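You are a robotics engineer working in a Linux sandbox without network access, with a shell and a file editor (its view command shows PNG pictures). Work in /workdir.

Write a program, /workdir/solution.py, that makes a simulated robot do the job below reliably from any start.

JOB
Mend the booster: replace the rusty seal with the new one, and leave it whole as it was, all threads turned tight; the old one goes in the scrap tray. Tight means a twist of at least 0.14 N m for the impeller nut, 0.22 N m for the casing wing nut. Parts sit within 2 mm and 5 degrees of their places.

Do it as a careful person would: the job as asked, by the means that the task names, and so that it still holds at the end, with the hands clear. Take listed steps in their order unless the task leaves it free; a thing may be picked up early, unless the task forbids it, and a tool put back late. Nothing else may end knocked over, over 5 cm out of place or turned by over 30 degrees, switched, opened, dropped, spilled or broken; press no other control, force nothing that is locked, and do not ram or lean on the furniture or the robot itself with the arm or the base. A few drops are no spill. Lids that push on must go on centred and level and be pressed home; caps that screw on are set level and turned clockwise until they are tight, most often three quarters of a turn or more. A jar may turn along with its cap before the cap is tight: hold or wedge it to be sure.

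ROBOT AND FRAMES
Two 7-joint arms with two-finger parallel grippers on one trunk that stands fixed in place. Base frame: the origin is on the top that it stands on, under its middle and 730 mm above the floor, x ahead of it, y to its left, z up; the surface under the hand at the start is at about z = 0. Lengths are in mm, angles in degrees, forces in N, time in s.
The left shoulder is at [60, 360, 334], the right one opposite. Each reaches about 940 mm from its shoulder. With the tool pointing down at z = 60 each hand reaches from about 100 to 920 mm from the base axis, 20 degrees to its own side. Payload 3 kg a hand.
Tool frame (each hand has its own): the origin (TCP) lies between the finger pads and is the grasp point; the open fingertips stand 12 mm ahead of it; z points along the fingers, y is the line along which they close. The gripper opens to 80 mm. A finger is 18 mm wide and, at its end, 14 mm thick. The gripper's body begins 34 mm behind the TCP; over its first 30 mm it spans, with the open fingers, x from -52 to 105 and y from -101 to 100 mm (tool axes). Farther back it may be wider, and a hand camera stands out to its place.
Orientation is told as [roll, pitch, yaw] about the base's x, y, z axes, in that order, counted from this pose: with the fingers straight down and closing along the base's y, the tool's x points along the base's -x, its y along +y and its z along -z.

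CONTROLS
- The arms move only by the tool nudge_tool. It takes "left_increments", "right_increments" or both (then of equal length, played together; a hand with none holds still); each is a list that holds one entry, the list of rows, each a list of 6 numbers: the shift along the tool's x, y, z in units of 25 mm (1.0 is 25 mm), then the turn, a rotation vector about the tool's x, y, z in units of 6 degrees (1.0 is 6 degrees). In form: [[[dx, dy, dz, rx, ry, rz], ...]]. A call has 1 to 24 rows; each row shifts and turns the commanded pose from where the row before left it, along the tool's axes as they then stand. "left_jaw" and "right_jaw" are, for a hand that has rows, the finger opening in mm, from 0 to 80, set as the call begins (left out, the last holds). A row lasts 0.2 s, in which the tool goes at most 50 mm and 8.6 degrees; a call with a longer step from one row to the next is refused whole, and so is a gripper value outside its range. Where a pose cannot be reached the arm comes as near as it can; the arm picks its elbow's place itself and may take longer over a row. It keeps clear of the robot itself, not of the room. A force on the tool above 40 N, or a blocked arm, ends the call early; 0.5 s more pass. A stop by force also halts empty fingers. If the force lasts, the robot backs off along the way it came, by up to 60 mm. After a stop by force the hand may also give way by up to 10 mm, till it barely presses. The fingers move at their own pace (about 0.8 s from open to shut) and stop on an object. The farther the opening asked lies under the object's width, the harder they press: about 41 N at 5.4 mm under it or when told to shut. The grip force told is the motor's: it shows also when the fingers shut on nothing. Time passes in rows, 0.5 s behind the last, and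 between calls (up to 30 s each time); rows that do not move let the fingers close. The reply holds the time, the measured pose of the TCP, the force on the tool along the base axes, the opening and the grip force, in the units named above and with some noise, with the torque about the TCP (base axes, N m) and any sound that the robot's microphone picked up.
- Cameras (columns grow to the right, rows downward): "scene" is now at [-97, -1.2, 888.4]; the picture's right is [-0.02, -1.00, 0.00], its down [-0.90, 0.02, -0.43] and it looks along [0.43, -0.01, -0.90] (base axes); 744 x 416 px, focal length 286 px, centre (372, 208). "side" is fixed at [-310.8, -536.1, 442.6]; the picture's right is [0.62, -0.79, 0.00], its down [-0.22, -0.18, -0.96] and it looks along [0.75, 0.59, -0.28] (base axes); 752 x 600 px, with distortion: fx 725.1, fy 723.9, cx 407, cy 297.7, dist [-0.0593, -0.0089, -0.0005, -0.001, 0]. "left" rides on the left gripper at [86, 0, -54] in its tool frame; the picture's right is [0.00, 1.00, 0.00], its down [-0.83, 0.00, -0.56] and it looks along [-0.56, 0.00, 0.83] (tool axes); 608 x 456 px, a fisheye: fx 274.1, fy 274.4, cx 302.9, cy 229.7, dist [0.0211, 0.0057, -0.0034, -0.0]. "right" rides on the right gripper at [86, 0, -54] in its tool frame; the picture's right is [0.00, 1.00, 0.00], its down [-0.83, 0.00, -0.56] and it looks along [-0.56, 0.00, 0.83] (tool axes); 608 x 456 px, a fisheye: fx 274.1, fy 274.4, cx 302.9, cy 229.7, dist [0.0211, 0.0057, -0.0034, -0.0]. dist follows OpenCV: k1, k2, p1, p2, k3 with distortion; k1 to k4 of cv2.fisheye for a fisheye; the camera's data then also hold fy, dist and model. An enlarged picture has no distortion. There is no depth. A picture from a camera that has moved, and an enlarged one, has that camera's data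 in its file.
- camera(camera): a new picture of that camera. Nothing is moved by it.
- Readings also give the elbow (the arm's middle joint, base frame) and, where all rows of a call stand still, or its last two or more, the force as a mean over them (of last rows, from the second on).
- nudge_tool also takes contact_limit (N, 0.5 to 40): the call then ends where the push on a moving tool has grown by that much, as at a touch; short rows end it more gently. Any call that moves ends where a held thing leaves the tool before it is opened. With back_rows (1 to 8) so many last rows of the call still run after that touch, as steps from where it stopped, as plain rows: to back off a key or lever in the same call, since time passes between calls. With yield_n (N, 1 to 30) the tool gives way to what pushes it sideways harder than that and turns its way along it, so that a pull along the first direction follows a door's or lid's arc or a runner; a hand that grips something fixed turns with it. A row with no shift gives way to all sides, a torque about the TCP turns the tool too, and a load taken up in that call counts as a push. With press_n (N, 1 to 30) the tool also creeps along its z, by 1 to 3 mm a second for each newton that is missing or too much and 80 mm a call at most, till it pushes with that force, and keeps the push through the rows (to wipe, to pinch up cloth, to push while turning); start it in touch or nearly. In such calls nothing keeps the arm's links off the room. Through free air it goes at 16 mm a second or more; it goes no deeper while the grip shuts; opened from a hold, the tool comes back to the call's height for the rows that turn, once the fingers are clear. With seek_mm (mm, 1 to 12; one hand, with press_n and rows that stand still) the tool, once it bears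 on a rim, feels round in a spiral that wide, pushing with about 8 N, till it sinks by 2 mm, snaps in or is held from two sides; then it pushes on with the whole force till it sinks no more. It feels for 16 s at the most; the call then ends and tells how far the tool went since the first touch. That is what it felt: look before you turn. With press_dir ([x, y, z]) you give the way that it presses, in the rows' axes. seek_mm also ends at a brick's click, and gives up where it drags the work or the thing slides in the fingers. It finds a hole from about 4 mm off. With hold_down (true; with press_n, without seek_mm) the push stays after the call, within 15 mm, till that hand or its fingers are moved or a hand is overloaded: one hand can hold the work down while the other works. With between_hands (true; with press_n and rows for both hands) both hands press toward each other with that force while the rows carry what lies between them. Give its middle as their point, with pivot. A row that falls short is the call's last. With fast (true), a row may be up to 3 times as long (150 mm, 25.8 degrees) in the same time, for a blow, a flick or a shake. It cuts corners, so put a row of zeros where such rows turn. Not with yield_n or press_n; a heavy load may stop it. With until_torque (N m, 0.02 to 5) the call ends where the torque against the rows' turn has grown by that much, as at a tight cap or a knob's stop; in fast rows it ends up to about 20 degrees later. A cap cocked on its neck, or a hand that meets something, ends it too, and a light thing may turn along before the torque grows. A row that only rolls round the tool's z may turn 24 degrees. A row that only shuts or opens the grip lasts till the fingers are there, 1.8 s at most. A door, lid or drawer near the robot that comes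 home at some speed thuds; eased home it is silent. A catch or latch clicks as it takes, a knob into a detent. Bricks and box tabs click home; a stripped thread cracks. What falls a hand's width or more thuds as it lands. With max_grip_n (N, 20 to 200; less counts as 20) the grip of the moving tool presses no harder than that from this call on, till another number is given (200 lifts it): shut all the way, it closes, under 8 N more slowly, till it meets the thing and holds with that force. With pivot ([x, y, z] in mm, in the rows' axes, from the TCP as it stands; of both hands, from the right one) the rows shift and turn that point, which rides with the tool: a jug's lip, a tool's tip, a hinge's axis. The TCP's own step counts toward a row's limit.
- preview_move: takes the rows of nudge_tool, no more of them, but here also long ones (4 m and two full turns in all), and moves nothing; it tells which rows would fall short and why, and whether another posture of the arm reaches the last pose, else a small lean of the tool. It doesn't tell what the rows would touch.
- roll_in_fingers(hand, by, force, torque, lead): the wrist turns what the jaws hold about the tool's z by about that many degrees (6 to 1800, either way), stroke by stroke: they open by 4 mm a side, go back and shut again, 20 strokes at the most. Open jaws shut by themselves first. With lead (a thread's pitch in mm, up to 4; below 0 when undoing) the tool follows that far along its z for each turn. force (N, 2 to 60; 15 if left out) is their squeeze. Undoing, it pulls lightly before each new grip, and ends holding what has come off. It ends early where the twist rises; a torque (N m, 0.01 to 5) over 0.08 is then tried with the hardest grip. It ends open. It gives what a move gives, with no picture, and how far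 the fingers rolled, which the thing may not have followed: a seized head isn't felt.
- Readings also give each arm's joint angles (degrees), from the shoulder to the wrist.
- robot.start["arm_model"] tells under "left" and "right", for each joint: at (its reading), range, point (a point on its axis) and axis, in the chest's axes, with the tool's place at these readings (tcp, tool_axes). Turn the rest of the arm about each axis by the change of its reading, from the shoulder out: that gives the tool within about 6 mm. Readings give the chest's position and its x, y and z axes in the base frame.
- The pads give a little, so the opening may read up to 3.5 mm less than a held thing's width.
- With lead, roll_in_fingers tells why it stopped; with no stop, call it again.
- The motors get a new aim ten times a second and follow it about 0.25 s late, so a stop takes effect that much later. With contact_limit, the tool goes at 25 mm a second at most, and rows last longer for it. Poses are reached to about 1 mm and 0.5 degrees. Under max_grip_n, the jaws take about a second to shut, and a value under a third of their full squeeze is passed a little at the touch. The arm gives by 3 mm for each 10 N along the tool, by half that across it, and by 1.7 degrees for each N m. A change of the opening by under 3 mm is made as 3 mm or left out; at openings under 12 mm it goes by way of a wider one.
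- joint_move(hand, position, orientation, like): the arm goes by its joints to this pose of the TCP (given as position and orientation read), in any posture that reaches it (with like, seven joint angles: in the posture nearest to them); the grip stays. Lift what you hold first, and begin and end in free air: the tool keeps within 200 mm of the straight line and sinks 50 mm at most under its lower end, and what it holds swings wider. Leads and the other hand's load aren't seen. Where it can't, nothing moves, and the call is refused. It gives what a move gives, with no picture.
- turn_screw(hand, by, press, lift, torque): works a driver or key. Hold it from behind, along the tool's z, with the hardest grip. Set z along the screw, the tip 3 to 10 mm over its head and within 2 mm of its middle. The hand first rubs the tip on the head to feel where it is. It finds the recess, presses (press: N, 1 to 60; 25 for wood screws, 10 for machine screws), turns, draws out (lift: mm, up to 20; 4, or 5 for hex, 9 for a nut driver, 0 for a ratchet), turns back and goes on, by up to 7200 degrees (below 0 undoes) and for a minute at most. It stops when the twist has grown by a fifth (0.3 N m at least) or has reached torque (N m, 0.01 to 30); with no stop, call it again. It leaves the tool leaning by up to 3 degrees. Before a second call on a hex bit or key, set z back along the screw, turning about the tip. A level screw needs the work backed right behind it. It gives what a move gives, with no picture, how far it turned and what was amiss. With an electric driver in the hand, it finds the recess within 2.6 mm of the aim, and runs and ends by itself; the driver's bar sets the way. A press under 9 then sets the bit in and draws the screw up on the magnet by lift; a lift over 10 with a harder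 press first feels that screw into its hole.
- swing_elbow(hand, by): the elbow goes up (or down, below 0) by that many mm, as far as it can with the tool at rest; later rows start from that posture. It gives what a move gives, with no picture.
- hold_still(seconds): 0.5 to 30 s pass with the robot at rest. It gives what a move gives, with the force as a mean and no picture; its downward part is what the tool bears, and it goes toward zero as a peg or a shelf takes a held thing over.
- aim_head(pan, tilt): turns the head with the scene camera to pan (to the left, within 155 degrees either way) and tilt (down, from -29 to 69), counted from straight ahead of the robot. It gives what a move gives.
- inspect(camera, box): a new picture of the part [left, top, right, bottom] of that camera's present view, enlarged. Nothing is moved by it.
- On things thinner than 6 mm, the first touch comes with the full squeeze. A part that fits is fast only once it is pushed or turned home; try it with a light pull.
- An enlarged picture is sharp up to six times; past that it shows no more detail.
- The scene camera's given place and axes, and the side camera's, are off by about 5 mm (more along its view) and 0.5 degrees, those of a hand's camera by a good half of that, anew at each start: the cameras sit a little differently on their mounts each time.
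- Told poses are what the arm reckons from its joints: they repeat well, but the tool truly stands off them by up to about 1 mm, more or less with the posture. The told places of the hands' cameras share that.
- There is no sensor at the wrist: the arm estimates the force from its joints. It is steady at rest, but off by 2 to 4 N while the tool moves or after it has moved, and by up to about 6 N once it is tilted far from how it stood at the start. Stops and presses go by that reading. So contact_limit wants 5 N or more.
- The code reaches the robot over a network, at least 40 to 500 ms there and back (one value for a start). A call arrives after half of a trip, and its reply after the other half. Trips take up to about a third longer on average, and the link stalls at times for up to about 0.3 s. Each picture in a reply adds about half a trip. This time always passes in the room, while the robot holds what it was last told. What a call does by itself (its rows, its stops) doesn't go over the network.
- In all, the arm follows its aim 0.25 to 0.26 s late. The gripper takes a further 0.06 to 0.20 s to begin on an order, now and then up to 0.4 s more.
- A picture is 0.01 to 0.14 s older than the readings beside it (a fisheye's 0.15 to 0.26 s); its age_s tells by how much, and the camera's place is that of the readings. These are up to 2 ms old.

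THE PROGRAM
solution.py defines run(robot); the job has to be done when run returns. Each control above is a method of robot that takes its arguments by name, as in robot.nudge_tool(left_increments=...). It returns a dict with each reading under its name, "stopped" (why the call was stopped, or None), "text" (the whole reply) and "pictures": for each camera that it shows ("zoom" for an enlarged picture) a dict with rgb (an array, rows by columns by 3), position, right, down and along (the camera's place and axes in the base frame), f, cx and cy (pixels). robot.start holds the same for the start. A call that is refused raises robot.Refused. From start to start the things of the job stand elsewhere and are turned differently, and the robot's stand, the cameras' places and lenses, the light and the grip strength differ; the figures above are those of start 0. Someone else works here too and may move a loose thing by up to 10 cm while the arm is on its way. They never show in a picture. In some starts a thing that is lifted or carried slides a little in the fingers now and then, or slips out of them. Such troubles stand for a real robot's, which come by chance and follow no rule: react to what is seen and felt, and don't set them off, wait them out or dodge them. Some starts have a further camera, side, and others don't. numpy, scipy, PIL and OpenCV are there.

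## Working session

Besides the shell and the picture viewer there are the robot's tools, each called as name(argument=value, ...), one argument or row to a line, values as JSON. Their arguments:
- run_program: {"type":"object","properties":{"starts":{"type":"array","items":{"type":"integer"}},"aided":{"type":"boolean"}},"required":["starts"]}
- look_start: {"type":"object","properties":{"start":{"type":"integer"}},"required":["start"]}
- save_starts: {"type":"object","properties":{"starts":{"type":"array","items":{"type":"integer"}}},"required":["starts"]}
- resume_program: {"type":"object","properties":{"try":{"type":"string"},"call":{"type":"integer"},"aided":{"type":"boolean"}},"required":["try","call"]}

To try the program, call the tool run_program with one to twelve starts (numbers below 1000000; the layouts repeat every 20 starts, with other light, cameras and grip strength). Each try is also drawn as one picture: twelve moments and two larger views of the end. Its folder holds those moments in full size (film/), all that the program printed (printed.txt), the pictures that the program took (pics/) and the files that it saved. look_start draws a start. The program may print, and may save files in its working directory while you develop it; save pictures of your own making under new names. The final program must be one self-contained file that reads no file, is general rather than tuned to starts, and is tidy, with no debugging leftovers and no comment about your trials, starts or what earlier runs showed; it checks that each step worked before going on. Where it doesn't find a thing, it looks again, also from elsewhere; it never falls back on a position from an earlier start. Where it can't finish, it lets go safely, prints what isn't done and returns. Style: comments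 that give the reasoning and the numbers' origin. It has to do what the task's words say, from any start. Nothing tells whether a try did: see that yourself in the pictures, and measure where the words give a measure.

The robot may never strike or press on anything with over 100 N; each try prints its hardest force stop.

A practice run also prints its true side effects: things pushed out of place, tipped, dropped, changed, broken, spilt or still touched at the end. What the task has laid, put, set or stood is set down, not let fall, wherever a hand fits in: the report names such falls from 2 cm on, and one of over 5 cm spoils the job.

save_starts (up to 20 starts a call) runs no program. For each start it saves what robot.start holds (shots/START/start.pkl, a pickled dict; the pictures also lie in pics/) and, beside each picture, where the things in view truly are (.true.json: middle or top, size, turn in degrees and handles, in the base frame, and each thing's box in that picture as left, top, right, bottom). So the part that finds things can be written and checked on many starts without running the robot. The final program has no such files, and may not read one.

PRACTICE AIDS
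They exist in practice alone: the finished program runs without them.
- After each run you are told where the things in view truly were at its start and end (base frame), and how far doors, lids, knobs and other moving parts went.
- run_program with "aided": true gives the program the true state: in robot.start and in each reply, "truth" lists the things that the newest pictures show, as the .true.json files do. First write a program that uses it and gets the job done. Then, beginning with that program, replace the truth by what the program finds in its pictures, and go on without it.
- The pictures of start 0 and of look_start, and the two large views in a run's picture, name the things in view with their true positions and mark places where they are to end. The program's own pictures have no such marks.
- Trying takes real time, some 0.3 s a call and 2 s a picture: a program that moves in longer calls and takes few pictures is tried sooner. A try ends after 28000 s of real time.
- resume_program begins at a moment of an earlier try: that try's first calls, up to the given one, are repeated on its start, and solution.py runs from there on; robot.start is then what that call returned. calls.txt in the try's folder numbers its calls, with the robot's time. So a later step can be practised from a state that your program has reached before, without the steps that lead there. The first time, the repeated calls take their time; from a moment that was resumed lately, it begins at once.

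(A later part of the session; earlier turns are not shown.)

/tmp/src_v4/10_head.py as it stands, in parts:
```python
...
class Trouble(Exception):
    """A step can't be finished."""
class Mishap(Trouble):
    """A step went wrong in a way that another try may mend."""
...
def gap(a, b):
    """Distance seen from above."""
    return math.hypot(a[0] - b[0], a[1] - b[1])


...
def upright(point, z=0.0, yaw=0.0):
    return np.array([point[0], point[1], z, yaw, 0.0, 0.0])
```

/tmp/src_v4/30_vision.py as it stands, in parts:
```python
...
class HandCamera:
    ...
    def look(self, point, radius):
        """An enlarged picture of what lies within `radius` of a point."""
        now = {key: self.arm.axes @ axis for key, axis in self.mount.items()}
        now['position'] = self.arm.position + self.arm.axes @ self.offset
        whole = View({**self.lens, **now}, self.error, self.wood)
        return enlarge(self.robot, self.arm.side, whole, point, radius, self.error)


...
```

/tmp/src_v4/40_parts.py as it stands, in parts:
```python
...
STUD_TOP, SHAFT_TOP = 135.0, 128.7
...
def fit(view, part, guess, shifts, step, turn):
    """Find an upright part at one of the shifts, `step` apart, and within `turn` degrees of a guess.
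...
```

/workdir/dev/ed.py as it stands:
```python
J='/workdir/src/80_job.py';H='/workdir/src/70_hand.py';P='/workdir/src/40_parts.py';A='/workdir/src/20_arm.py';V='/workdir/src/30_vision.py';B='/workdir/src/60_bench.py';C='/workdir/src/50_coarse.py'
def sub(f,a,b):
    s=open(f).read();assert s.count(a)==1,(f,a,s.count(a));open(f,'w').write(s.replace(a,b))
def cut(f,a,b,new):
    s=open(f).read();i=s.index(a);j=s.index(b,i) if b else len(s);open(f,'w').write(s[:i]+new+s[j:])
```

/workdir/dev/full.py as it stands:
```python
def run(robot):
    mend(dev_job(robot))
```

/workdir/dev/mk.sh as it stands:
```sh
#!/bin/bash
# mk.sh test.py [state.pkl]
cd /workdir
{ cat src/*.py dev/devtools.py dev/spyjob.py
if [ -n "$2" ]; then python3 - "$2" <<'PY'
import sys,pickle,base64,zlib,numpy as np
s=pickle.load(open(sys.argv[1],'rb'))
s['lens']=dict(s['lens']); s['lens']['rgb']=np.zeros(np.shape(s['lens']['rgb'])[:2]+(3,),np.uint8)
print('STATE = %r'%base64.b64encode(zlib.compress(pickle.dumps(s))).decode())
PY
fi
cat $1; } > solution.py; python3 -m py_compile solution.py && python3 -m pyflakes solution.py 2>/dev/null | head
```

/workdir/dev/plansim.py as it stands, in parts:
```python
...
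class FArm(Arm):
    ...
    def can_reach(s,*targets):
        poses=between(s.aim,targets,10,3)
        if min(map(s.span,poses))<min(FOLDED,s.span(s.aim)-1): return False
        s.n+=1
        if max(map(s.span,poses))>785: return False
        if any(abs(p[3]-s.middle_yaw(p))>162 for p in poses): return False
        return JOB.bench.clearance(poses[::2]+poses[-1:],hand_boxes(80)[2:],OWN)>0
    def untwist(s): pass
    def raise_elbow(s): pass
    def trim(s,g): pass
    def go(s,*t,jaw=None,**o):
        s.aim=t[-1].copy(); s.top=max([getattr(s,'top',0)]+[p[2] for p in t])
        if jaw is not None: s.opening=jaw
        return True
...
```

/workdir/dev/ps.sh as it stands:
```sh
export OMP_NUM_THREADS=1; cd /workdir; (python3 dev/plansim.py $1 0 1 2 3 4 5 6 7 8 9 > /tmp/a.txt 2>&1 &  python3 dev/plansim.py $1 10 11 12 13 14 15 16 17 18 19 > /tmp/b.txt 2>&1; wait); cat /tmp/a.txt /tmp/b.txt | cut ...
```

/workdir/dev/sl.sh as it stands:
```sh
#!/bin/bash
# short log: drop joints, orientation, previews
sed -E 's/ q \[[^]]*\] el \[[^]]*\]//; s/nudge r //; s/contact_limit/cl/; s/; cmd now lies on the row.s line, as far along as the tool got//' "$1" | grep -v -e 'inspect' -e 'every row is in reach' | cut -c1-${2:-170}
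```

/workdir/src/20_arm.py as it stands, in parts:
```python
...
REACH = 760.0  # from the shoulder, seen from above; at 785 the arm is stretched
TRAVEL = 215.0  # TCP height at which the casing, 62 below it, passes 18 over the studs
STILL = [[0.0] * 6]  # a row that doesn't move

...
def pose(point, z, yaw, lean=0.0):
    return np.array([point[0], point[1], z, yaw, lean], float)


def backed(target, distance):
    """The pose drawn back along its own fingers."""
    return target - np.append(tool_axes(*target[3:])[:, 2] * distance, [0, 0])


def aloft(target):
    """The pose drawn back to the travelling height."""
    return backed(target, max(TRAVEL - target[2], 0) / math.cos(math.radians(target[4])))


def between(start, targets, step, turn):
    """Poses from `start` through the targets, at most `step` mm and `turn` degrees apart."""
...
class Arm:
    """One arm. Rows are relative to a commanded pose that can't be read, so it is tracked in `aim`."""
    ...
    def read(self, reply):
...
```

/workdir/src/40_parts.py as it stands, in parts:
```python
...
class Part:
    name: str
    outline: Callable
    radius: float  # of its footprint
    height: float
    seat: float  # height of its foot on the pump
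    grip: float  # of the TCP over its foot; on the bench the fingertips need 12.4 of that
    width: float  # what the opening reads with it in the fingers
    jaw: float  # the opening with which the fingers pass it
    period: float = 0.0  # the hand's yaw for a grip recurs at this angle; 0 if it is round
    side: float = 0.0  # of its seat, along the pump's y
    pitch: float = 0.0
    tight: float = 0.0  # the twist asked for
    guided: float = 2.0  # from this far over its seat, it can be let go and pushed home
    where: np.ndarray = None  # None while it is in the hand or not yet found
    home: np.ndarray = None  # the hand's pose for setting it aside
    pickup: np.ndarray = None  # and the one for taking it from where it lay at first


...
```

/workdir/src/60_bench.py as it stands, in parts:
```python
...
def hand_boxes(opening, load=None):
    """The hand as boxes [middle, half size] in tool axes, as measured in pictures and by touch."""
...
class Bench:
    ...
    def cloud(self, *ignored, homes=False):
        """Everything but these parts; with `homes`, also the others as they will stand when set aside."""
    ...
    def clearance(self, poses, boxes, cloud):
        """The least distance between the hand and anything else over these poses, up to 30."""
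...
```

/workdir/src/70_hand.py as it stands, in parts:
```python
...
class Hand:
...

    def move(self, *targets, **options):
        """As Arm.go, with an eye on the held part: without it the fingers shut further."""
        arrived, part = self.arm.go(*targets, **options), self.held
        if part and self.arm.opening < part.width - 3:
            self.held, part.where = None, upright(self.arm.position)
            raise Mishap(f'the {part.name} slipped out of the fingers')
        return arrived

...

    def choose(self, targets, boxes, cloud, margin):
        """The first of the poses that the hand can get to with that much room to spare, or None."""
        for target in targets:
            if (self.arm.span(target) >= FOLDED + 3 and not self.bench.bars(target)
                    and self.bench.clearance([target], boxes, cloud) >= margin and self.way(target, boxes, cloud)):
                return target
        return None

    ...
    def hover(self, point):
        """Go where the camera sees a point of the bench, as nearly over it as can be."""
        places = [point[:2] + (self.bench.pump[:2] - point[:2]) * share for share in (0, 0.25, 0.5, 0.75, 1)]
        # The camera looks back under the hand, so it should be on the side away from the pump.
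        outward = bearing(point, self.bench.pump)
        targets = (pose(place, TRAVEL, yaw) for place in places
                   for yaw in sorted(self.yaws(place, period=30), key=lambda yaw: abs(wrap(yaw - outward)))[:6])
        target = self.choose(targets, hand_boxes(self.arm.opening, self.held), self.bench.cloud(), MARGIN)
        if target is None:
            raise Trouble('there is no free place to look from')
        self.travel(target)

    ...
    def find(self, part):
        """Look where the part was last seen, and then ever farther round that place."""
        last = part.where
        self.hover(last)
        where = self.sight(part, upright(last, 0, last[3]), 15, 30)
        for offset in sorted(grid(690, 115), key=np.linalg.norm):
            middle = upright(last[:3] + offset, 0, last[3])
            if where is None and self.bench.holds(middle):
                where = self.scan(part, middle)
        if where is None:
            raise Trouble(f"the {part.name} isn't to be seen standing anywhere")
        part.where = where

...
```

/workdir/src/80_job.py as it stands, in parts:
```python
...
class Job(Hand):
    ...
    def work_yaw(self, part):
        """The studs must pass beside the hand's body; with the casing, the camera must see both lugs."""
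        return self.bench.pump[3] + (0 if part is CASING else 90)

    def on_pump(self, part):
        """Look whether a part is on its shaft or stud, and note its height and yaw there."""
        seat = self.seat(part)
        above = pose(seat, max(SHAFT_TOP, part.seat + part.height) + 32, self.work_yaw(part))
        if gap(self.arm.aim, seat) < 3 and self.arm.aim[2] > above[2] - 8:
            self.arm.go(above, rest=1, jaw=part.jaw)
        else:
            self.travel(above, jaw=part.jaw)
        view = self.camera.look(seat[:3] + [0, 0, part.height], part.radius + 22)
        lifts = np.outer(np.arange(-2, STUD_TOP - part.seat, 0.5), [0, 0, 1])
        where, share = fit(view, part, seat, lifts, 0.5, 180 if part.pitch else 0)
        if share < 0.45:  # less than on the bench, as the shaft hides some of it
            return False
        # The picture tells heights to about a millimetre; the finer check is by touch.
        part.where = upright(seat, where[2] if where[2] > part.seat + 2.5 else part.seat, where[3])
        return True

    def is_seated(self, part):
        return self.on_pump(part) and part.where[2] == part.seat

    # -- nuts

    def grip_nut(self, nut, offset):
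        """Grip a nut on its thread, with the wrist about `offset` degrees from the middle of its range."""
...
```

View /tmp/m1.png

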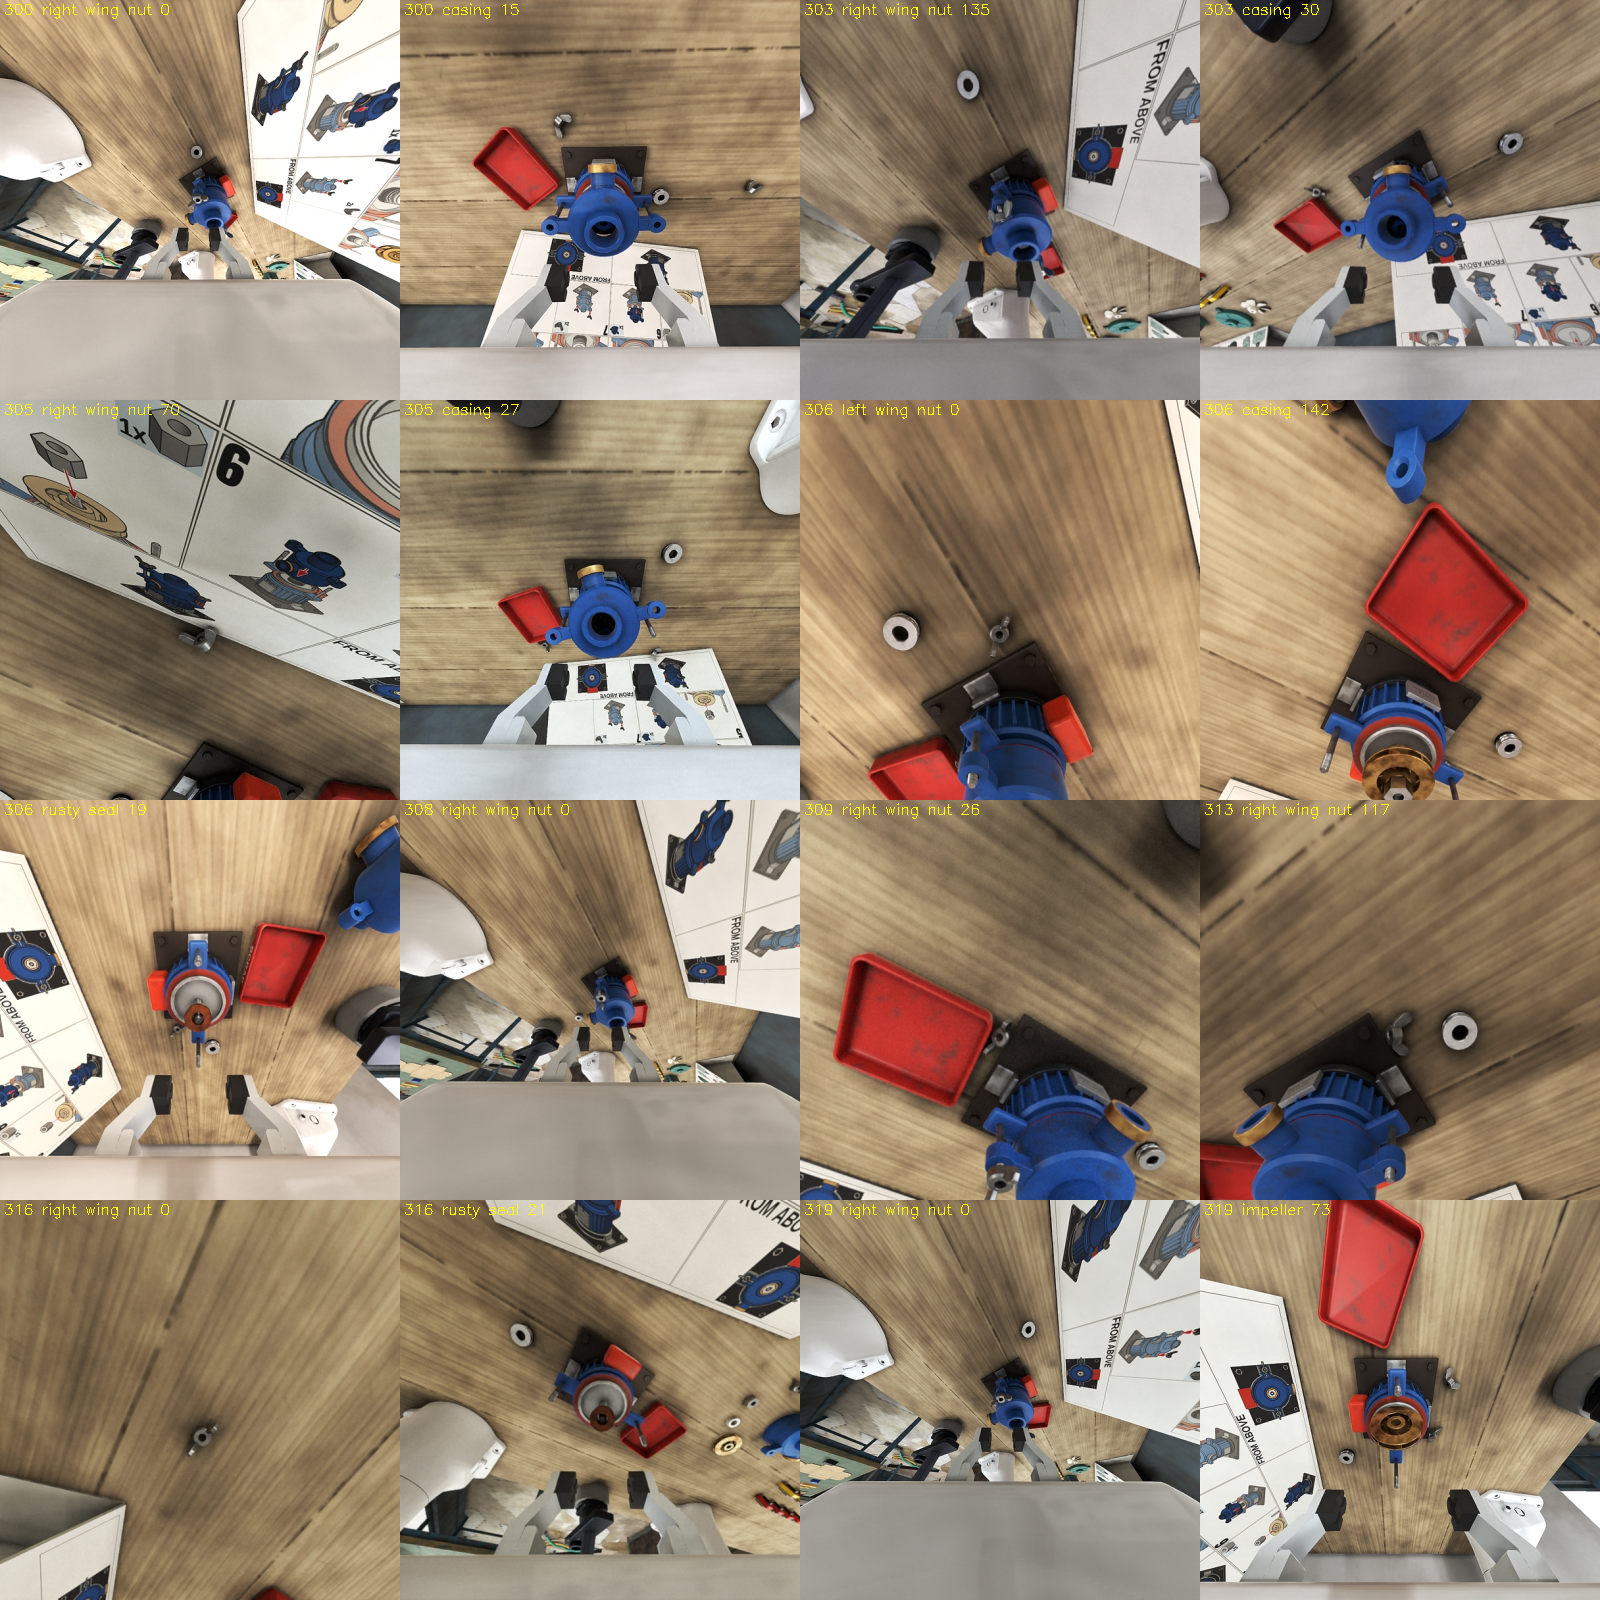

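```bash
cd /workdir
python3 - <<'E'
exec(open('dev/ed.py').read())
sub(A,"TRAVEL = 215.0  # TCP height at which the casing, 62 below it, passes 18 over the studs\n","TRAVEL = 215.0  # TCP height at which the empty hand passes over the pump, even with its casing askew\n")
sub(A,'''def aloft(target):
    """The pose drawn back to the travelling height."""
    return backed(target, max(TRAVEL - target[2], 0) / math.cos(math.radians(target[4])))''','''def aloft(target, height=TRAVEL):
    """The pose drawn back to that height."""
    return backed(target, max(height - target[2], 0) / math.cos(math.radians(target[4])))''')
sub(P,"    home: np.ndarray = None","    lost: bool = False  # it has slipped, so `where` is a guess\n    home: np.ndarray = None")
cut(H,"    def move(self","    def choose(self",'''    def height(self):
        """Of the TCP on its ways. A part is carried just over the studs, so that it can't fall far."""
        return STUD_TOP + 10 + self.held.grip if self.held else TRAVEL

    def move(self, *targets, **options):
        """As Arm.go, with an eye on the held part: without it the fingers shut further."""
        arrived, part = self.arm.go(*targets, **options), self.held
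        if part and self.arm.opening < part.width - 3:
            self.held, part.where, part.lost = None, upright(self.arm.position), True
            raise Mishap(f'the {part.name} slipped out of the fingers')
        return arrived

    def follow(self, legs, **options):
        """Go through lists of poses, and set the elbow right after each. False if stopped."""
        for leg in legs:
            if not self.move(*leg, rest=1, **options):
                return False
            self.arm.raise_elbow()
        return True

    def rise(self):
        if self.arm.aim[2] < self.height() - 5:
            self.arm.raise_elbow()
            if not self.follow([[aloft(self.arm.aim, self.height())]]):
                raise Mishap(f'the arm was stopped as it rose ({self.arm.stop})')
        if not self.held:
            self.arm.untwist()

    def travel(self, target, jaw=None):
        """The way down is taken at half speed, and 60 at a time since the elbow drifts most there."""
        arm = self.arm
        self.rise()
        boxes = hand_boxes(max(arm.opening, jaw or 0), self.held)
        way = self.way(aloft(target, self.height()), boxes, self.bench.cloud())
        if way is None:
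            self.bench.barred.append(target)
            raise Mishap('the hand finds no free way')
        stages = between(way[-1], [target], 60, 7.5) if target[2] < way[-1][2] else []
        if not (self.follow([way], jaw=jaw) and self.follow([[stage] for stage in stages], step=20)):
            self.bench.barred.append(target)
            raise Mishap(f'the arm was stopped on its way ({arm.stop})')
        arm.trim(0.6)

    def way(self, target, boxes, cloud):
        """Up, across and down along the fingers; by way of the pump, or over the leaflet, if need be."""
        low = self.height()
        start, end = aloft(self.arm.aim, low), aloft(target, low)
        over_pump = pose(self.bench.pump, low, (start[3] + end[3]) / 2)
        least = min(0, self.bench.clearance([start], boxes, cloud) - 1)
        for z, stops in itertools.product(sorted({low, low + 18, TRAVEL, 290, 350}), ([], [over_pump])):
            corners = [pose(there, max(there[2], z), *there[3:]) for there in (start, *stops, end)]
            across = map(self.arm.unfolded, between(start, corners, 40, 7.5))
            way = [start, *across, end, target]
            if self.bench.clearance(between(start, way, 20, 12), boxes, cloud) > least and self.arm.can_reach(*way):
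                return way
        return None

''')
sub(H,"targets = (pose(place, TRAVEL, yaw) for place in places","targets = (pose(place, self.height(), yaw) for place in places")
sub(H,"            raise Trouble(f\"the {part.name} isn't to be seen standing anywhere\")\n        part.where = where","            raise Trouble(f\"the {part.name} isn't to be seen standing anywhere\")\n        part.where, part.lost = where, False")
cut(J,"    def on_pump(self, part):","    def is_seated",'''    def on_pump(self, part):
        """Look whether a part is on its shaft or stud, and note its height and yaw there.

        One that has slipped may lie askew and stand in the hand's way, so the first look is from afar.
        """
        seat, close = self.seat(part), max(SHAFT_TOP, part.seat + part.height) + 32
        for z in [TRAVEL] * part.lost + [close]:
            above = pose(seat, z, self.work_yaw(part))
            if gap(self.arm.aim, seat) < 3 and self.arm.aim[2] > z - 8:
                self.follow([[above]], step=20, jaw=part.jaw)
            else:
                self.travel(above, jaw=part.jaw)
            view = self.camera.look(seat[:3] + [0, 0, part.height], part.radius + 22)
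            lifts = np.outer(np.arange(-2, STUD_TOP - part.seat, 0.5), [0, 0, 1])
            where, share = fit(view, part, seat, lifts, 0.5, 180 if part.pitch else 0)
            if share < 0.45:  # less than on the bench, as the shaft hides some of it
                return False
        # The picture tells heights to about a millimetre; the finer check is by touch.
        part.where = upright(seat, where[2] if where[2] > part.seat + 2.5 else part.seat, where[3])
        part.lost = False
        return True

''')
E
bash dev/ps.sh 2
```

```text
0 prev 96 top 290 5s 165,30 420,-405 420,-255 195,-30 510,-345 540,-285 | new seal lean24 c7 | repark c13
1 prev 84 top 290 6s 390,-435 480,-390 435,-270 180,-60 555,-300 405,-375 | tray lean 12 | new seal lean0 c7
2 prev 103 top 227 3s 180,0 210,-75 405,-285 435,-150 390,-90 390,-165
3 prev 84 top 290 8s 525,-375 390,-420 420,-255 480,-345 540,-285 390,-360 | tray lean 20
4 prev 158 top 290 8s 165,15 405,-405 405,-285 555,-300 195,-60 375,-120 | new seal lean35 c7 | repark c15
5 prev 100 top 227 3s 195,-60 510,-180 420,-255 405,-45 435,-120 360,-150
6 prev 84 top 227 8s 435,45 390,-420 420,-255 450,-375 525,-315 390,-360
7 prev 356 top 227 12s 375,315 300,285 390,-345 330,0 360,240 300,-60 | new seal lean12 c8 | repark c13
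8 prev 84 top 227 4s 390,-360 435,-60 420,-255 540,-210 210,-75 435,-120
9 prev 84 top 227 4s 495,-360 390,-45 390,-315 150,-45 360,-120 345,-195 | new seal lean0 c7
10 prev 84 top 233 6s 315,150 375,-480 390,-360 495,-435 525,-375 345,-195 | tray lean 12
11 prev 84 top 227 9s 315,210 405,210 405,-405 195,150 165,75 345,-150
12 prev 143 top 227 7s 315,255 135,30 405,-330 135,-45 135,210 330,-180
13 prev 84 top 227 8s 240,180 330,195 390,-420 135,90 390,150 375,-225 | new seal lean0 c10
14 prev 84 top 227 3s 540,-195 435,-45 420,-255 480,-165 435,-120 360,-150 | new seal lean0 c6
15 prev 100 top 290 5s 540,-360 180,-60 420,-255 480,-345 540,-270 405,-360
16 prev 84 top 227 2s 480,-165 360,-75 420,-255 420,-120 330,-180 375,-135 | new seal lean0 c7
17 prev 84 top 233 7s 600,-255 180,-60 420,-270 405,-375 510,-345 540,-270
18 prev 100 top 227 5s 390,-420 390,-90 375,-255 510,-330 435,-360 345,-150 | tray lean 20
19 prev 84 top 227 4s 510,-330 390,-360 420,-255 540,-255 210,-75 525,-195 | new seal lean0 c9
```

```bash
cd /workdir && sed -i 's/return STUD_TOP + 10 + self.held.grip/return STUD_TOP + 15 + self.held.grip/' src/70_hand.py && bash dev/mk.sh dev/full.py
```

```text
(no output)
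```

run_program(
  starts=[236,241,244,247,255,324,327,330,332,335,337,338],
  aided=true,
)

```text
start 236: the program ran to its end; ended at 1342 s after 814 calls; force stops 0; side effects: none; picture: runs/036_start236/film.png
truly, at the start (base frame, mm): new seal middle [313.0, 282.0, 8.0], turned 51.0 degrees; closed pump impeller middle [305.0, 140.0, 113.0], turned -90.0 degrees; blue booster casing middle [294.0, 140.0, 116.0], turned -90.0 degrees; impeller nut middle [305.0, 140.0, 125.0], turned -90.0 degrees; casing wing nut middle [305.0, 198.0, 137.0], turned -90.0 degrees; casing wing nut middle [305.0, 82.0, 137.0], turned -90.0 degrees; scrap tray top [273.0, 2.0, 4.0], turned -11.0 degrees; booster pump leaflet middle [552.0, 156.0, 133.0], turned -75.0 degrees; scrap tray middle [273.0, 2.0, 13.0], turned -11.0 degrees
truly, at the end (base frame, mm): new seal middle [305.0, 140.0, 90.0], turned 27.0 degrees; closed pump impeller middle [305.0, 140.0, 113.0], turned -83.0 degrees; blue booster casing middle [294.0, 140.0, 116.0], turned -90.0 degrees; impeller nut middle [305.0, 140.0, 125.0], turned 95.0 degrees; casing wing nut middle [305.0, 198.0, 137.0], turned 68.0 degrees; casing wing nut middle [305.0, 82.0, 137.0], turned -71.0 degrees; rusty seal middle [275.0, 2.0, 12.0], turned -71.0 degrees; scrap tray top [273.0, 2.0, 4.0], turned -11.0 degrees; booster pump leaflet middle [552.0, 156.0, 133.0], turned -75.0 degrees; scrap tray middle [273.0, 2.0, 13.0], turned -11.0 degrees
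Trying again: the impeller has slid in the fingers.
The booster is mended.

start 241: the program ran to its end; ended at 1649 s after 797 calls; force stops 0; side effects: none; picture: runs/036_start241/film.png
truly, at the start (base frame, mm): new seal middle [380.0, -133.0, 8.0], turned 30.0 degrees; closed pump impeller middle [305.0, -10.0, 113.0], turned -90.0 degrees; blue booster casing middle [293.0, -10.0, 116.0], turned -90.0 degrees; impeller nut middle [305.0, -10.0, 125.0], turned -90.0 degrees; casing wing nut middle [305.0, 48.0, 137.0], turned -90.0 degrees; casing wing nut middle [305.0, -68.0, 137.0], turned -90.0 degrees; scrap tray top [285.0, -210.0, 4.0], turned -90.0 degrees; booster pump leaflet middle [581.0, 29.0, 133.0], turned -96.0 degrees; scrap tray middle [285.0, -210.0, 13.0], turned -90.0 degrees
truly, at the end (base frame, mm): new seal middle [305.0, -10.0, 90.0], turned -14.0 degrees; closed pump impeller middle [305.0, -10.0, 113.0], turned -97.0 degrees; blue booster casing middle [294.0, -10.0, 116.0], turned -90.0 degrees; impeller nut middle [305.0, -10.0, 125.0], turned 86.0 degrees; casing wing nut middle [305.0, 48.0, 137.0], turned 67.0 degrees; casing wing nut middle [305.0, -68.0, 137.0], turned -84.0 degrees; rusty seal middle [287.0, -210.0, 12.0], turned 0.0 degrees; scrap tray top [285.0, -210.0, 4.0], turned -90.0 degrees; booster pump leaflet middle [581.0, 29.0, 133.0], turned -96.0 degrees; scrap tray middle [285.0, -210.0, 13.0], turned -90.0 degrees
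Trying again: the impeller slipped out of the fingers.
The booster is mended.

start 244: the program ran to its end; ended at 1331 s after 925 calls; force stops 0; side effects: none; picture: runs/036_start244/film.png
truly, at the start (base frame, mm): new seal middle [143.0, 265.0, 8.0], turned 28.0 degrees; blue booster casing middle [293.0, 40.0, 116.0], turned -90.0 degrees; impeller nut middle [305.0, 40.0, 125.0], turned -90.0 degrees; casing wing nut middle [305.0, 98.0, 137.0], turned -90.0 degrees; casing wing nut middle [305.0, -18.0, 137.0], turned -90.0 degrees; scrap tray top [285.0, -160.0, 4.0], turned -90.0 degrees; booster pump leaflet middle [545.0, 5.0, 133.0], turned -95.0 degrees
truly, at the end (base frame, mm): new seal middle [305.0, 40.0, 90.0], turned -59.0 degrees; closed pump impeller middle [305.0, 40.0, 113.0], turned -92.0 degrees; blue booster casing middle [294.0, 40.0, 116.0], turned -91.0 degrees; impeller nut middle [305.0, 40.0, 125.0], turned 91.0 degrees; casing wing nut middle [305.0, 98.0, 137.0], turned 65.0 degrees; casing wing nut middle [305.0, -18.0, 137.0], turned -46.0 degrees; rusty seal middle [296.0, -160.0, 12.0], turned -150.0 degrees; scrap tray top [285.0, -160.0, 4.0], turned -90.0 degrees; booster pump leaflet middle [545.0, 5.0, 133.0], turned -95.0 degrees; scrap tray middle [285.0, -160.0, 13.0], turned -90.0 degrees
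Trying again: the left wing nut has slid in the fingers.
The booster is mended.

start 247: the program ran to its end; ended at 1408 s after 881 calls; force stops 0; side effects: none; picture: runs/036_start247/film.png
truly, at the start (base frame, mm): new seal middle [116.0, 212.0, 8.0], turned -98.0 degrees; blue booster casing middle [194.0, 90.0, 116.0], turned -90.0 degrees; casing wing nut middle [205.0, 148.0, 137.0], turned -90.0 degrees; casing wing nut middle [205.0, 32.0, 137.0], turned -90.0 degrees; scrap tray top [208.0, -55.0, 4.0], turned -126.0 degrees; booster pump leaflet middle [483.0, -28.0, 133.0], turned -93.0 degrees
truly, at the end (base frame, mm): new seal middle [205.0, 90.0, 90.0], turned -101.0 degrees; closed pump impeller middle [205.0, 90.0, 113.0], turned -94.0 degrees; blue booster casing middle [194.0, 90.0, 116.0], turned -90.0 degrees; impeller nut middle [205.0, 90.0, 125.0], turned 105.0 degrees; casing wing nut middle [205.0, 148.0, 137.0], turned 77.0 degrees; casing wing nut middle [205.0, 32.0, 137.0], turned -62.0 degrees; rusty seal middle [209.0, -54.0, 12.0], turned -69.0 degrees; scrap tray top [208.0, -55.0, 4.0], turned -126.0 degrees; scrap tray middle [208.0, -55.0, 13.0], turned -126.0 degrees; booster pump leaflet middle [483.0, -28.0, 133.0], turned -93.0 degrees
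The booster is mended.

start 255: the program ran to its end; ended at 1607 s after 2161 calls; force stops 0; side effects: none; picture: runs/036_start255/film.png
truly, at the start (base frame, mm): new seal middle [82.0, 62.0, 8.0], turned 88.0 degrees; blue booster casing middle [294.0, 40.0, 116.0], turned -90.0 degrees; impeller nut middle [305.0, 40.0, 125.0], turned -90.0 degrees; casing wing nut middle [305.0, 98.0, 137.0], turned -90.0 degrees; casing wing nut middle [305.0, -18.0, 137.0], turned -90.0 degrees; scrap tray top [271.0, -99.0, 4.0], turned -144.0 degrees; booster pump leaflet middle [488.0, 70.0, 133.0], turned -92.0 degrees
truly, at the end (base frame, mm): new seal middle [305.0, 40.0, 90.0], turned 22.0 degrees; closed pump impeller middle [305.0, 40.0, 113.0], turned -94.0 degrees; blue booster casing middle [294.0, 40.0, 116.0], turned -91.0 degrees; impeller nut middle [305.0, 40.0, 125.0], turned 90.0 degrees; casing wing nut middle [305.0, 98.0, 137.0], turned 53.0 degrees; casing wing nut middle [305.0, -18.0, 137.0], turned -94.0 degrees; rusty seal middle [272.0, -99.0, 12.0], turned -84.0 degrees; scrap tray top [271.0, -99.0, 4.0], turned -144.0 degrees; booster pump leaflet middle [488.0, 70.0, 133.0], turned -92.0 degrees; scrap tray middle [271.0, -99.0, 13.0], turned -144.0 degrees
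Trying again: the right wing nut has slid in the fingers.
Trying again: the right wing nut has slid in the fingers.
Trying again: the right wing nut has slid in the fingers.
The booster is mended.

start 324: the program ran to its end; ended at 1381 s after 896 calls; force stops 0; side effects: none; picture: runs/036_start324/film.png
truly, at the start (base frame, mm): new seal middle [143.0, 265.0, 8.0], turned 28.0 degrees; blue booster casing middle [294.0, 40.0, 116.0], turned -90.0 degrees; impeller nut middle [305.0, 40.0, 125.0], turned -90.0 degrees; casing wing nut middle [305.0, 98.0, 137.0], turned -90.0 degrees; casing wing nut middle [305.0, -18.0, 137.0], turned -90.0 degrees; scrap tray top [285.0, -160.0, 4.0], turned -90.0 degrees; booster pump leaflet middle [545.0, 5.0, 133.0], turned -95.0 degrees; scrap tray middle [285.0, -160.0, 13.0], turned -90.0 degrees
truly, at the end (base frame, mm): new seal middle [305.0, 40.0, 90.0], turned 3.0 degrees; closed pump impeller middle [305.0, 40.0, 113.0], turned -93.0 degrees; blue booster casing middle [294.0, 40.0, 116.0], turned -91.0 degrees; impeller nut middle [305.0, 40.0, 125.0], turned 91.0 degrees; casing wing nut middle [305.0, 98.0, 137.0], turned 66.0 degrees; casing wing nut middle [305.0, -18.0, 137.0], turned -46.0 degrees; rusty seal middle [296.0, -162.0, 12.0], turned -150.0 degrees; scrap tray top [285.0, -160.0, 4.0], turned -90.0 degrees; booster pump leaflet middle [545.0, 5.0, 133.0], turned -95.0 degrees; scrap tray middle [285.0, -160.0, 13.0], turned -90.0 degrees
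The booster is mended.

start 327: the program ran to its end; ended at 1478 s after 872 calls; force stops 0; side effects: none; picture: runs/036_start327/film.png
truly, at the start (base frame, mm): new seal middle [116.0, 212.0, 8.0], turned -98.0 degrees; blue booster casing middle [194.0, 90.0, 116.0], turned -90.0 degrees; casing wing nut middle [205.0, 148.0, 137.0], turned -90.0 degrees; casing wing nut middle [205.0, 32.0, 137.0], turned -90.0 degrees; scrap tray top [208.0, -55.0, 4.0], turned -126.0 degrees; booster pump leaflet middle [483.0, -28.0, 133.0], turned -93.0 degrees
truly, at the end (base frame, mm): new seal middle [205.0, 90.0, 90.0], turned -100.0 degrees; closed pump impeller middle [205.0, 90.0, 113.0], turned -95.0 degrees; blue booster casing middle [194.0, 90.0, 116.0], turned -90.0 degrees; impeller nut middle [205.0, 90.0, 125.0], turned 102.0 degrees; casing wing nut middle [205.0, 148.0, 137.0], turned 77.0 degrees; casing wing nut middle [205.0, 32.0, 137.0], turned -77.0 degrees; rusty seal middle [208.0, -55.0, 12.0], turned -66.0 degrees; scrap tray top [208.0, -55.0, 4.0], turned -126.0 degrees; scrap tray middle [208.0, -55.0, 13.0], turned -126.0 degrees; booster pump leaflet middle [483.0, -28.0, 133.0], turned -93.0 degrees
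The booster is mended.

start 330: the program ran to its end; ended at 1277 s after 798 calls; force stops 0; side effects: none; picture: runs/036_start330/film.png
truly, at the start (base frame, mm): new seal middle [125.0, 119.0, 8.0], turned -32.0 degrees; blue booster casing middle [243.0, -10.0, 116.0], turned -90.0 degrees; impeller nut middle [255.0, -10.0, 125.0], turned -90.0 degrees; casing wing nut middle [255.0, 48.0, 137.0], turned -90.0 degrees; casing wing nut middle [255.0, -68.0, 137.0], turned -90.0 degrees; scrap tray top [258.0, -160.0, 4.0], turned -36.0 degrees; booster pump leaflet middle [494.0, -47.0, 133.0], turned -83.0 degrees
truly, at the end (base frame, mm): new seal middle [255.0, -10.0, 90.0], turned -68.0 degrees; closed pump impeller middle [255.0, -10.0, 113.0], turned -89.0 degrees; blue booster casing middle [244.0, -10.0, 116.0], turned -91.0 degrees; impeller nut middle [255.0, -10.0, 125.0], turned 27.0 degrees; casing wing nut middle [255.0, 48.0, 137.0], turned 72.0 degrees; casing wing nut middle [255.0, -68.0, 137.0], turned -85.0 degrees; rusty seal middle [258.0, -160.0, 12.0], turned 53.0 degrees; scrap tray top [258.0, -160.0, 4.0], turned -36.0 degrees; booster pump leaflet middle [494.0, -47.0, 133.0], turned -83.0 degrees; scrap tray middle [258.0, -160.0, 13.0], turned -36.0 degrees
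The booster is mended.

start 332: the program ran to its end; ended at 1550 s after 972 calls; force stops 0; side effects: none; picture: runs/036_start332/film.png
truly, at the start (base frame, mm): new seal middle [105.0, 128.0, 8.0], turned -45.0 degrees; blue booster casing middle [243.0, 90.0, 116.0], turned -90.0 degrees; impeller nut middle [255.0, 90.0, 125.0], turned -90.0 degrees; casing wing nut middle [255.0, 148.0, 137.0], turned -90.0 degrees; casing wing nut middle [255.0, 32.0, 137.0], turned -90.0 degrees; scrap tray top [238.0, -51.0, 4.0], turned 12.0 degrees; booster pump leaflet middle [465.0, -4.0, 133.0], turned -84.0 degrees
truly, at the end (base frame, mm): new seal middle [255.0, 90.0, 90.0], turned -85.0 degrees; closed pump impeller middle [255.0, 90.0, 113.0], turned -95.0 degrees; blue booster casing middle [244.0, 91.0, 116.0], turned -91.0 degrees; impeller nut middle [255.0, 90.0, 125.0], turned 94.0 degrees; casing wing nut middle [255.0, 148.0, 137.0], turned 84.0 degrees; casing wing nut middle [255.0, 32.0, 137.0], turned -99.0 degrees; rusty seal middle [239.0, -52.0, 12.0], turned -78.0 degrees; scrap tray top [238.0, -51.0, 4.0], turned 12.0 degrees; booster pump leaflet middle [465.0, -4.0, 133.0], turned -84.0 degrees; scrap tray middle [238.0, -51.0, 13.0], turned 12.0 degrees
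The booster is mended.

start 335: the program ran to its end; ended at 773 s after 1623 calls; force stops 0; side effects: none; picture: runs/036_start335/film.png
truly, at the start (base frame, mm): new seal middle [82.0, 62.0, 8.0], turned 88.0 degrees; blue booster casing middle [293.0, 40.0, 116.0], turned -90.0 degrees; casing wing nut middle [305.0, 98.0, 137.0], turned -90.0 degrees; casing wing nut middle [305.0, -18.0, 137.0], turned -90.0 degrees; scrap tray top [271.0, -99.0, 4.0], turned -144.0 degrees; booster pump leaflet middle [488.0, 70.0, 133.0], turned -92.0 degrees
truly, at the end (base frame, mm): 
Trying again: the new seal slipped out of the fingers.
Stopped: the hand has no room to take the new seal. Not done: put on the new seal, put on the spacer, put on the impeller, put on the impeller nut, put on the casing, put on the right wing nut, put on the left wing nut, tighten the right wing nut, tighten the left wing nut

start 337: the program ran to its end; ended at 1548 s after 772 calls; force stops 0; side effects: none; picture: runs/036_start337/film.png
truly, at the start (base frame, mm): new seal middle [423.0, -110.0, 8.0], turned -15.0 degrees; blue booster casing middle [293.0, -10.0, 116.0], turned -90.0 degrees; impeller nut middle [305.0, -10.0, 125.0], turned -90.0 degrees; casing wing nut middle [305.0, 48.0, 137.0], turned -90.0 degrees; casing wing nut middle [305.0, -68.0, 137.0], turned -90.0 degrees; scrap tray top [316.0, -159.0, 4.0], turned -130.0 degrees; booster pump leaflet middle [595.0, 47.0, 133.0], turned -82.0 degrees; scrap tray middle [316.0, -159.0, 13.0], turned -130.0 degrees
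truly, at the end (base frame, mm): new seal middle [305.0, -10.0, 90.0], turned 73.0 degrees; closed pump impeller middle [305.0, -10.0, 113.0], turned -96.0 degrees; blue booster casing middle [294.0, -10.0, 116.0], turned -91.0 degrees; impeller nut middle [305.0, -10.0, 125.0], turned 82.0 degrees; casing wing nut middle [305.0, 48.0, 137.0], turned 68.0 degrees; casing wing nut middle [305.0, -68.0, 137.0], turned -82.0 degrees; rusty seal middle [317.0, -159.0, 12.0], turned -101.0 degrees; scrap tray top [316.0, -159.0, 4.0], turned -130.0 degrees; booster pump leaflet middle [595.0, 47.0, 133.0], turned -82.0 degrees; scrap tray middle [316.0, -159.0, 13.0], turned -130.0 degrees
The booster is mended.

start 338: the program ran to its end; ended at 1550 s after 829 calls; force stops 0; side effects: none; picture: runs/036_start338/film.png
truly, at the start (base frame, mm): new seal middle [103.0, 55.0, 8.0], turned 4.0 degrees; blue booster casing middle [243.0, -10.0, 116.0], turned -90.0 degrees; impeller nut middle [255.0, -10.0, 125.0], turned -90.0 degrees; casing wing nut middle [255.0, 48.0, 137.0], turned -90.0 degrees; casing wing nut middle [255.0, -68.0, 137.0], turned -90.0 degrees; scrap tray top [235.0, -210.0, 4.0], turned -90.0 degrees; booster pump leaflet middle [538.0, -27.0, 133.0], turned -82.0 degrees; scrap tray middle [235.0, -210.0, 13.0], turned -90.0 degrees
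truly, at the end (base frame, mm): new seal middle [255.0, -10.0, 90.0], turned 10.0 degrees; closed pump impeller middle [255.0, -10.0, 113.0], turned -93.0 degrees; blue booster casing middle [244.0, -10.0, 116.0], turned -90.0 degrees; impeller nut middle [255.0, -10.0, 125.0], turned 94.0 degrees; casing wing nut middle [255.0, 48.0, 137.0], turned 98.0 degrees; casing wing nut middle [255.0, -68.0, 137.0], turned -89.0 degrees; rusty seal middle [238.0, -209.0, 12.0], turned 30.0 degrees; scrap tray top [235.0, -210.0, 4.0], turned -90.0 degrees; booster pump leaflet middle [538.0, -27.0, 133.0], turned -82.0 degrees; scrap tray middle [235.0, -210.0, 13.0], turned -90.0 degrees
Trying again: the casing has slid in the fingers.
The booster is mended.
```

```bash
cd /workdir
bash dev/sl.sh runs/036_start335/log.txt 200 | grep -v preview | awk '/STEP install new seal/{c++} c>=1' | grep -v swing | tail -40; grep -c preview runs/036_start335/log.txt; grep -l 'leant' runs/036*/log.txt; for r in runs/036*; do echo $r $(grep -c swing $r/log.txt) $(grep -c ' joint r' $r/log.txt) $(grep SLIDE $r/log.txt | cut -d' ' -f2 | tr '\n' ' '); done
```

```text
  #1570 t713 19 jaw=42.0 [120.6, 44.2, 214.3] [0.1, -11.9, 154.6] F [0.7, -0.6, 1.7] Mz 0.08 op 41.5 g 0.0  
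  #1571 t714 4  [111.9, 48.7, 164.7] [0.1, -11.9, 154.5] F [1.4, 1.2, 1.5] Mz 0.19 op 41.5 g 0.0  
  #1572 t716 4  [102.6, 53.0, 114.9] [0.1, -11.9, 154.6] F [1.1, 1.7, -0.3] Mz 0.26 op 41.5 g 0.0  
  #1573 t718 4  [92.7, 57.6, 65.5] [0.1, -11.9, 154.6] F [0.2, 1.2, 1.0] Mz 0.18 op 41.5 g 0.0  
FIT fit4 new seal [82.04 61.92  0.    0.    0.    0.  ] share 0.86 guess [0.2 0.4 0.  0.  0.  0. ] true [ 82.  62.   0. 178.   0.   0.]
  #1576 t721 5  [85.7, 60.2, 32.8] [0.1, -11.9, 154.5] F [0.7, 1.1, 1.7] Mz 0.11 op 41.5 g 0.0  
  #1577 t722 2  [85.6, 61.3, 32.8] [0.1, -11.9, 154.6] F [2.0, 1.0, 1.9] Mz 0.17 op 41.5 g 0.0  
  #1578 t723 2  [84.7, 60.2, 32.9] [0.1, -11.9, 154.6] F [1.7, 1.5, -0.2] Mz 0.18 op 41.5 g 0.0  
  #1579 t724 6 cl=8 [82.8, 62.4, 19.8] [0.1, -11.9, 154.6] F [1.4, 0.2, 2.0] Mz 0.37 op 41.5 g 0.2  
  #1580 t725 1 jaw=0.0 [82.8, 62.4, 19.9] [0.1, -11.9, 154.6] F [1.4, 0.2, 2.0] Mz 0.37 op 26.8 g 38.1  
  #1582 t728 5  [111.1, 48.7, 167.3] [0.1, -11.9, 154.5] F [0.5, 1.6, 0.7] Mz 0.37 op 26.8 g 38.3  
  #1585 t734 21  [387.5, -389.2, 168.4] [-0.4, -11.9, 59.9] F [2.3, -0.9, -0.4] Mz 0.35 op 26.8 g 37.9  
  #1587 t736 4  [392.5, -380.9, 128.4] [-0.4, -11.9, 60.0] F [-0.2, -1.9, 0.0] Mz 0.22 op 26.8 g 37.9  
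  #1589 t738 4  [396.6, -373.7, 87.9] [-0.1, -12.0, 59.9] F [1.1, -0.3, 1.1] Mz 0.1 op 26.8 g 38.1  
  #1590 t740 4  [400.6, -366.7, 47.0] [0.0, -12.0, 59.9] F [2.0, -0.1, 0.1] Mz 0.19 op 26.8 g 38.0  
  #1592 t743 8 cl=8 [404.1, -360.4, 27.9] [-0.1, -12.0, 59.8] F [0.3, 1.2, 0.2] Mz 0.3 op 26.8 g 37.8  
  #1593 t746 10 cl=6 [403.9, -360.1, 20.0] [0.0, -12.0, 59.9] F [2.4, 0.3, 2.1] Mz 0.27 op 26.8 g 38.0  10: TOUCH 
  #1594 t747 1 jaw=42.0 [403.8, -360.1, 20.0] [0.0, -12.0, 59.9] F [2.4, 0.4, 1.8] Mz 0.25 op 41.8 g 0.2  
  #1595 t748 2  [401.0, -365.5, 48.8] [0.0, -12.0, 59.9] F [0.3, 0.7, 0.1] Mz 0.2 op 41.8 g 0.0  
  #1598 t752 6  [384.3, -395.8, 215.4] [0.0, -12.0, 59.9] F [1.2, 0.8, -0.8] Mz 0.19 op 41.8 g 0.1  
  #1600 t754 6  [403.9, -360.1, 215.4] [-0.1, 0.2, 89.8] F [1.8, 1.2, 1.2] Mz 0.17 op 41.8 g 0.1  
FIT fit15 new seal [ 404.15 -359.76    0.    -94.72    0.      0.  ] share 0.95 guess [-0.  -0.1  0.   0.   0.   0. ] true [ 404. -359.    0.   92.    0.    0.]
  #1604 t756 5 jaw=42.0 [403.8, -359.4, 215.0] [0.0, 0.1, 60.3] F [0.3, 0.8, -0.6] Mz 0.03 op 41.8 g 0.0  
  #1605 t758 4  [404.4, -359.4, 165.3] [0.0, 0.1, 60.3] F [-0.6, 1.4, 1.4] Mz 0.09 op 41.8 g 0.1  
  #1606 t759 4  [404.3, -359.3, 115.4] [0.0, 0.1, 60.3] F [-0.2, 1.4, 1.7] Mz 0.13 op 41.8 g 0.1  
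  #1607 t760 4  [404.3, -360.2, 65.2] [0.0, 0.1, 60.3] F [1.0, 0.0, 1.2] Mz 0.23 op 41.8 g 0.0  
FIT fit4 new seal [ 403.67 -359.88    0.    -94.72    0.      0.  ] share 0.99 guess [-0.5 -0.1  0.   0.   0.   0. ] true [ 404. -359.    0.   92.    0.    0.]
  #1609 t762 5  [404.0, -359.9, 31.1] [0.0, 0.2, 60.3] F [1.0, 0.1, 0.2] Mz 0.2 op 41.8 g 0.1  
  #1610 t764 6 cl=8 [404.5, -360.1, 15.5] [0.0, 0.2, 60.4] F [0.5, 0.3, 0.1] Mz 0.16 op 41.8 g 0.0  
  #1611 t765 1 jaw=0.0 [404.5, -360.1, 15.6] [0.0, 0.1, 60.4] F [0.5, 0.4, 0.2] Mz 0.16 op 26.8 g 37.8  
  #1612 t766 5  [403.6, -358.9, 151.7] [-0.1, 0.1, 60.4] F [-0.4, -1.6, 0.8] Mz 0.18 op 0.0 g 26.4  4: the held thing left the tool; cmd is now the measured one 
PRINT Trying again: the new seal slipped out of the fingers.
  #1614 t768 3  [403.7, -359.0, 215.0] [0.0, 0.1, 60.3] F [2.0, 0.2, -1.3] Mz 0.15 op 0.0 g 27.2  
  #1616 t770 5  [403.7, -359.2, 214.9] [0.0, 0.2, 90.0] F [0.4, -0.2, 0.5] Mz 0.1 op 0.0 g 26.9  
FIT fit15 new seal [ 393.71 -365.02    0.      0.      0.      0.  ] share 0.02 guess [-9.9 -6.1  0.   0.   0.   0. ] true None
  #1620 t771 3  [403.7, -359.2, 214.9] [0.0, 0.2, 89.9] F [0.4, -0.1, 0.5] Mz 0.1 op 0.0 g 26.9  
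FIT fit110 new seal [ 451.54 -397.07    0.      0.      0.      0.  ] share 0.75 guess [ 47.9 -38.2   0.    0.    0.    0. ] true None
FIT fit5 new seal [ 451.86 -396.44    0.      0.      0.      0.  ] share 0.74 guess [0.3 0.6 0.  0.  0.  0. ] true None
PRINT Stopped: the hand has no room to take the new seal. Not done: put on the new seal, put on the spacer, put on the impeller, put on the impeller nut, put on the casing, put on the right wing nut, 
  #1623 t773 4  [403.1, -358.5, 330.7] [-0.1, 0.2, 89.9] F [0.3, 1.1, -0.2] Mz 0.08 op 0.0 g 27.1  
1285
runs/036_start236 51 0 0.55 0.2 1.42 0.32 0.23 0.88 0.32 0.53
runs/036_start241 51 0 0.35 0.31 0.25 0.5 0.69 0.32 0.7
runs/036_start244 35 0 0.39 0.99 0.51 0.32 0.49 0.6 2.56 0.34
runs/036_start247 37 0 0.56 0.64 0.21 0.32 1.16 0.28 0.26
runs/036_start255 75 0 0.53 0.73 0.24 0.38 0.26 3.3 3.18 2.03 0.32 0.68
runs/036_start324 51 0 0.48 0.48 0.38 0.33 0.66 0.39 0.29
runs/036_start327 35 0 0.28 0.31 0.61 0.35 0.48 0.58 0.49
runs/036_start330 55 0 0.54 0.2 0.5 0.4 0.41 0.46 0.3
runs/036_start332 61 0 0.36 0.7 0.76 0.53 0.64 0.7 0.72
runs/036_start335 42 0
runs/036_start337 47 0 0.63 0.47 0.48 0.17 0.96 0.17 0.35
runs/036_start338 66 0 0.28 0.46 0.3 0.49 1.31 0.52 0.25 0.42
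```

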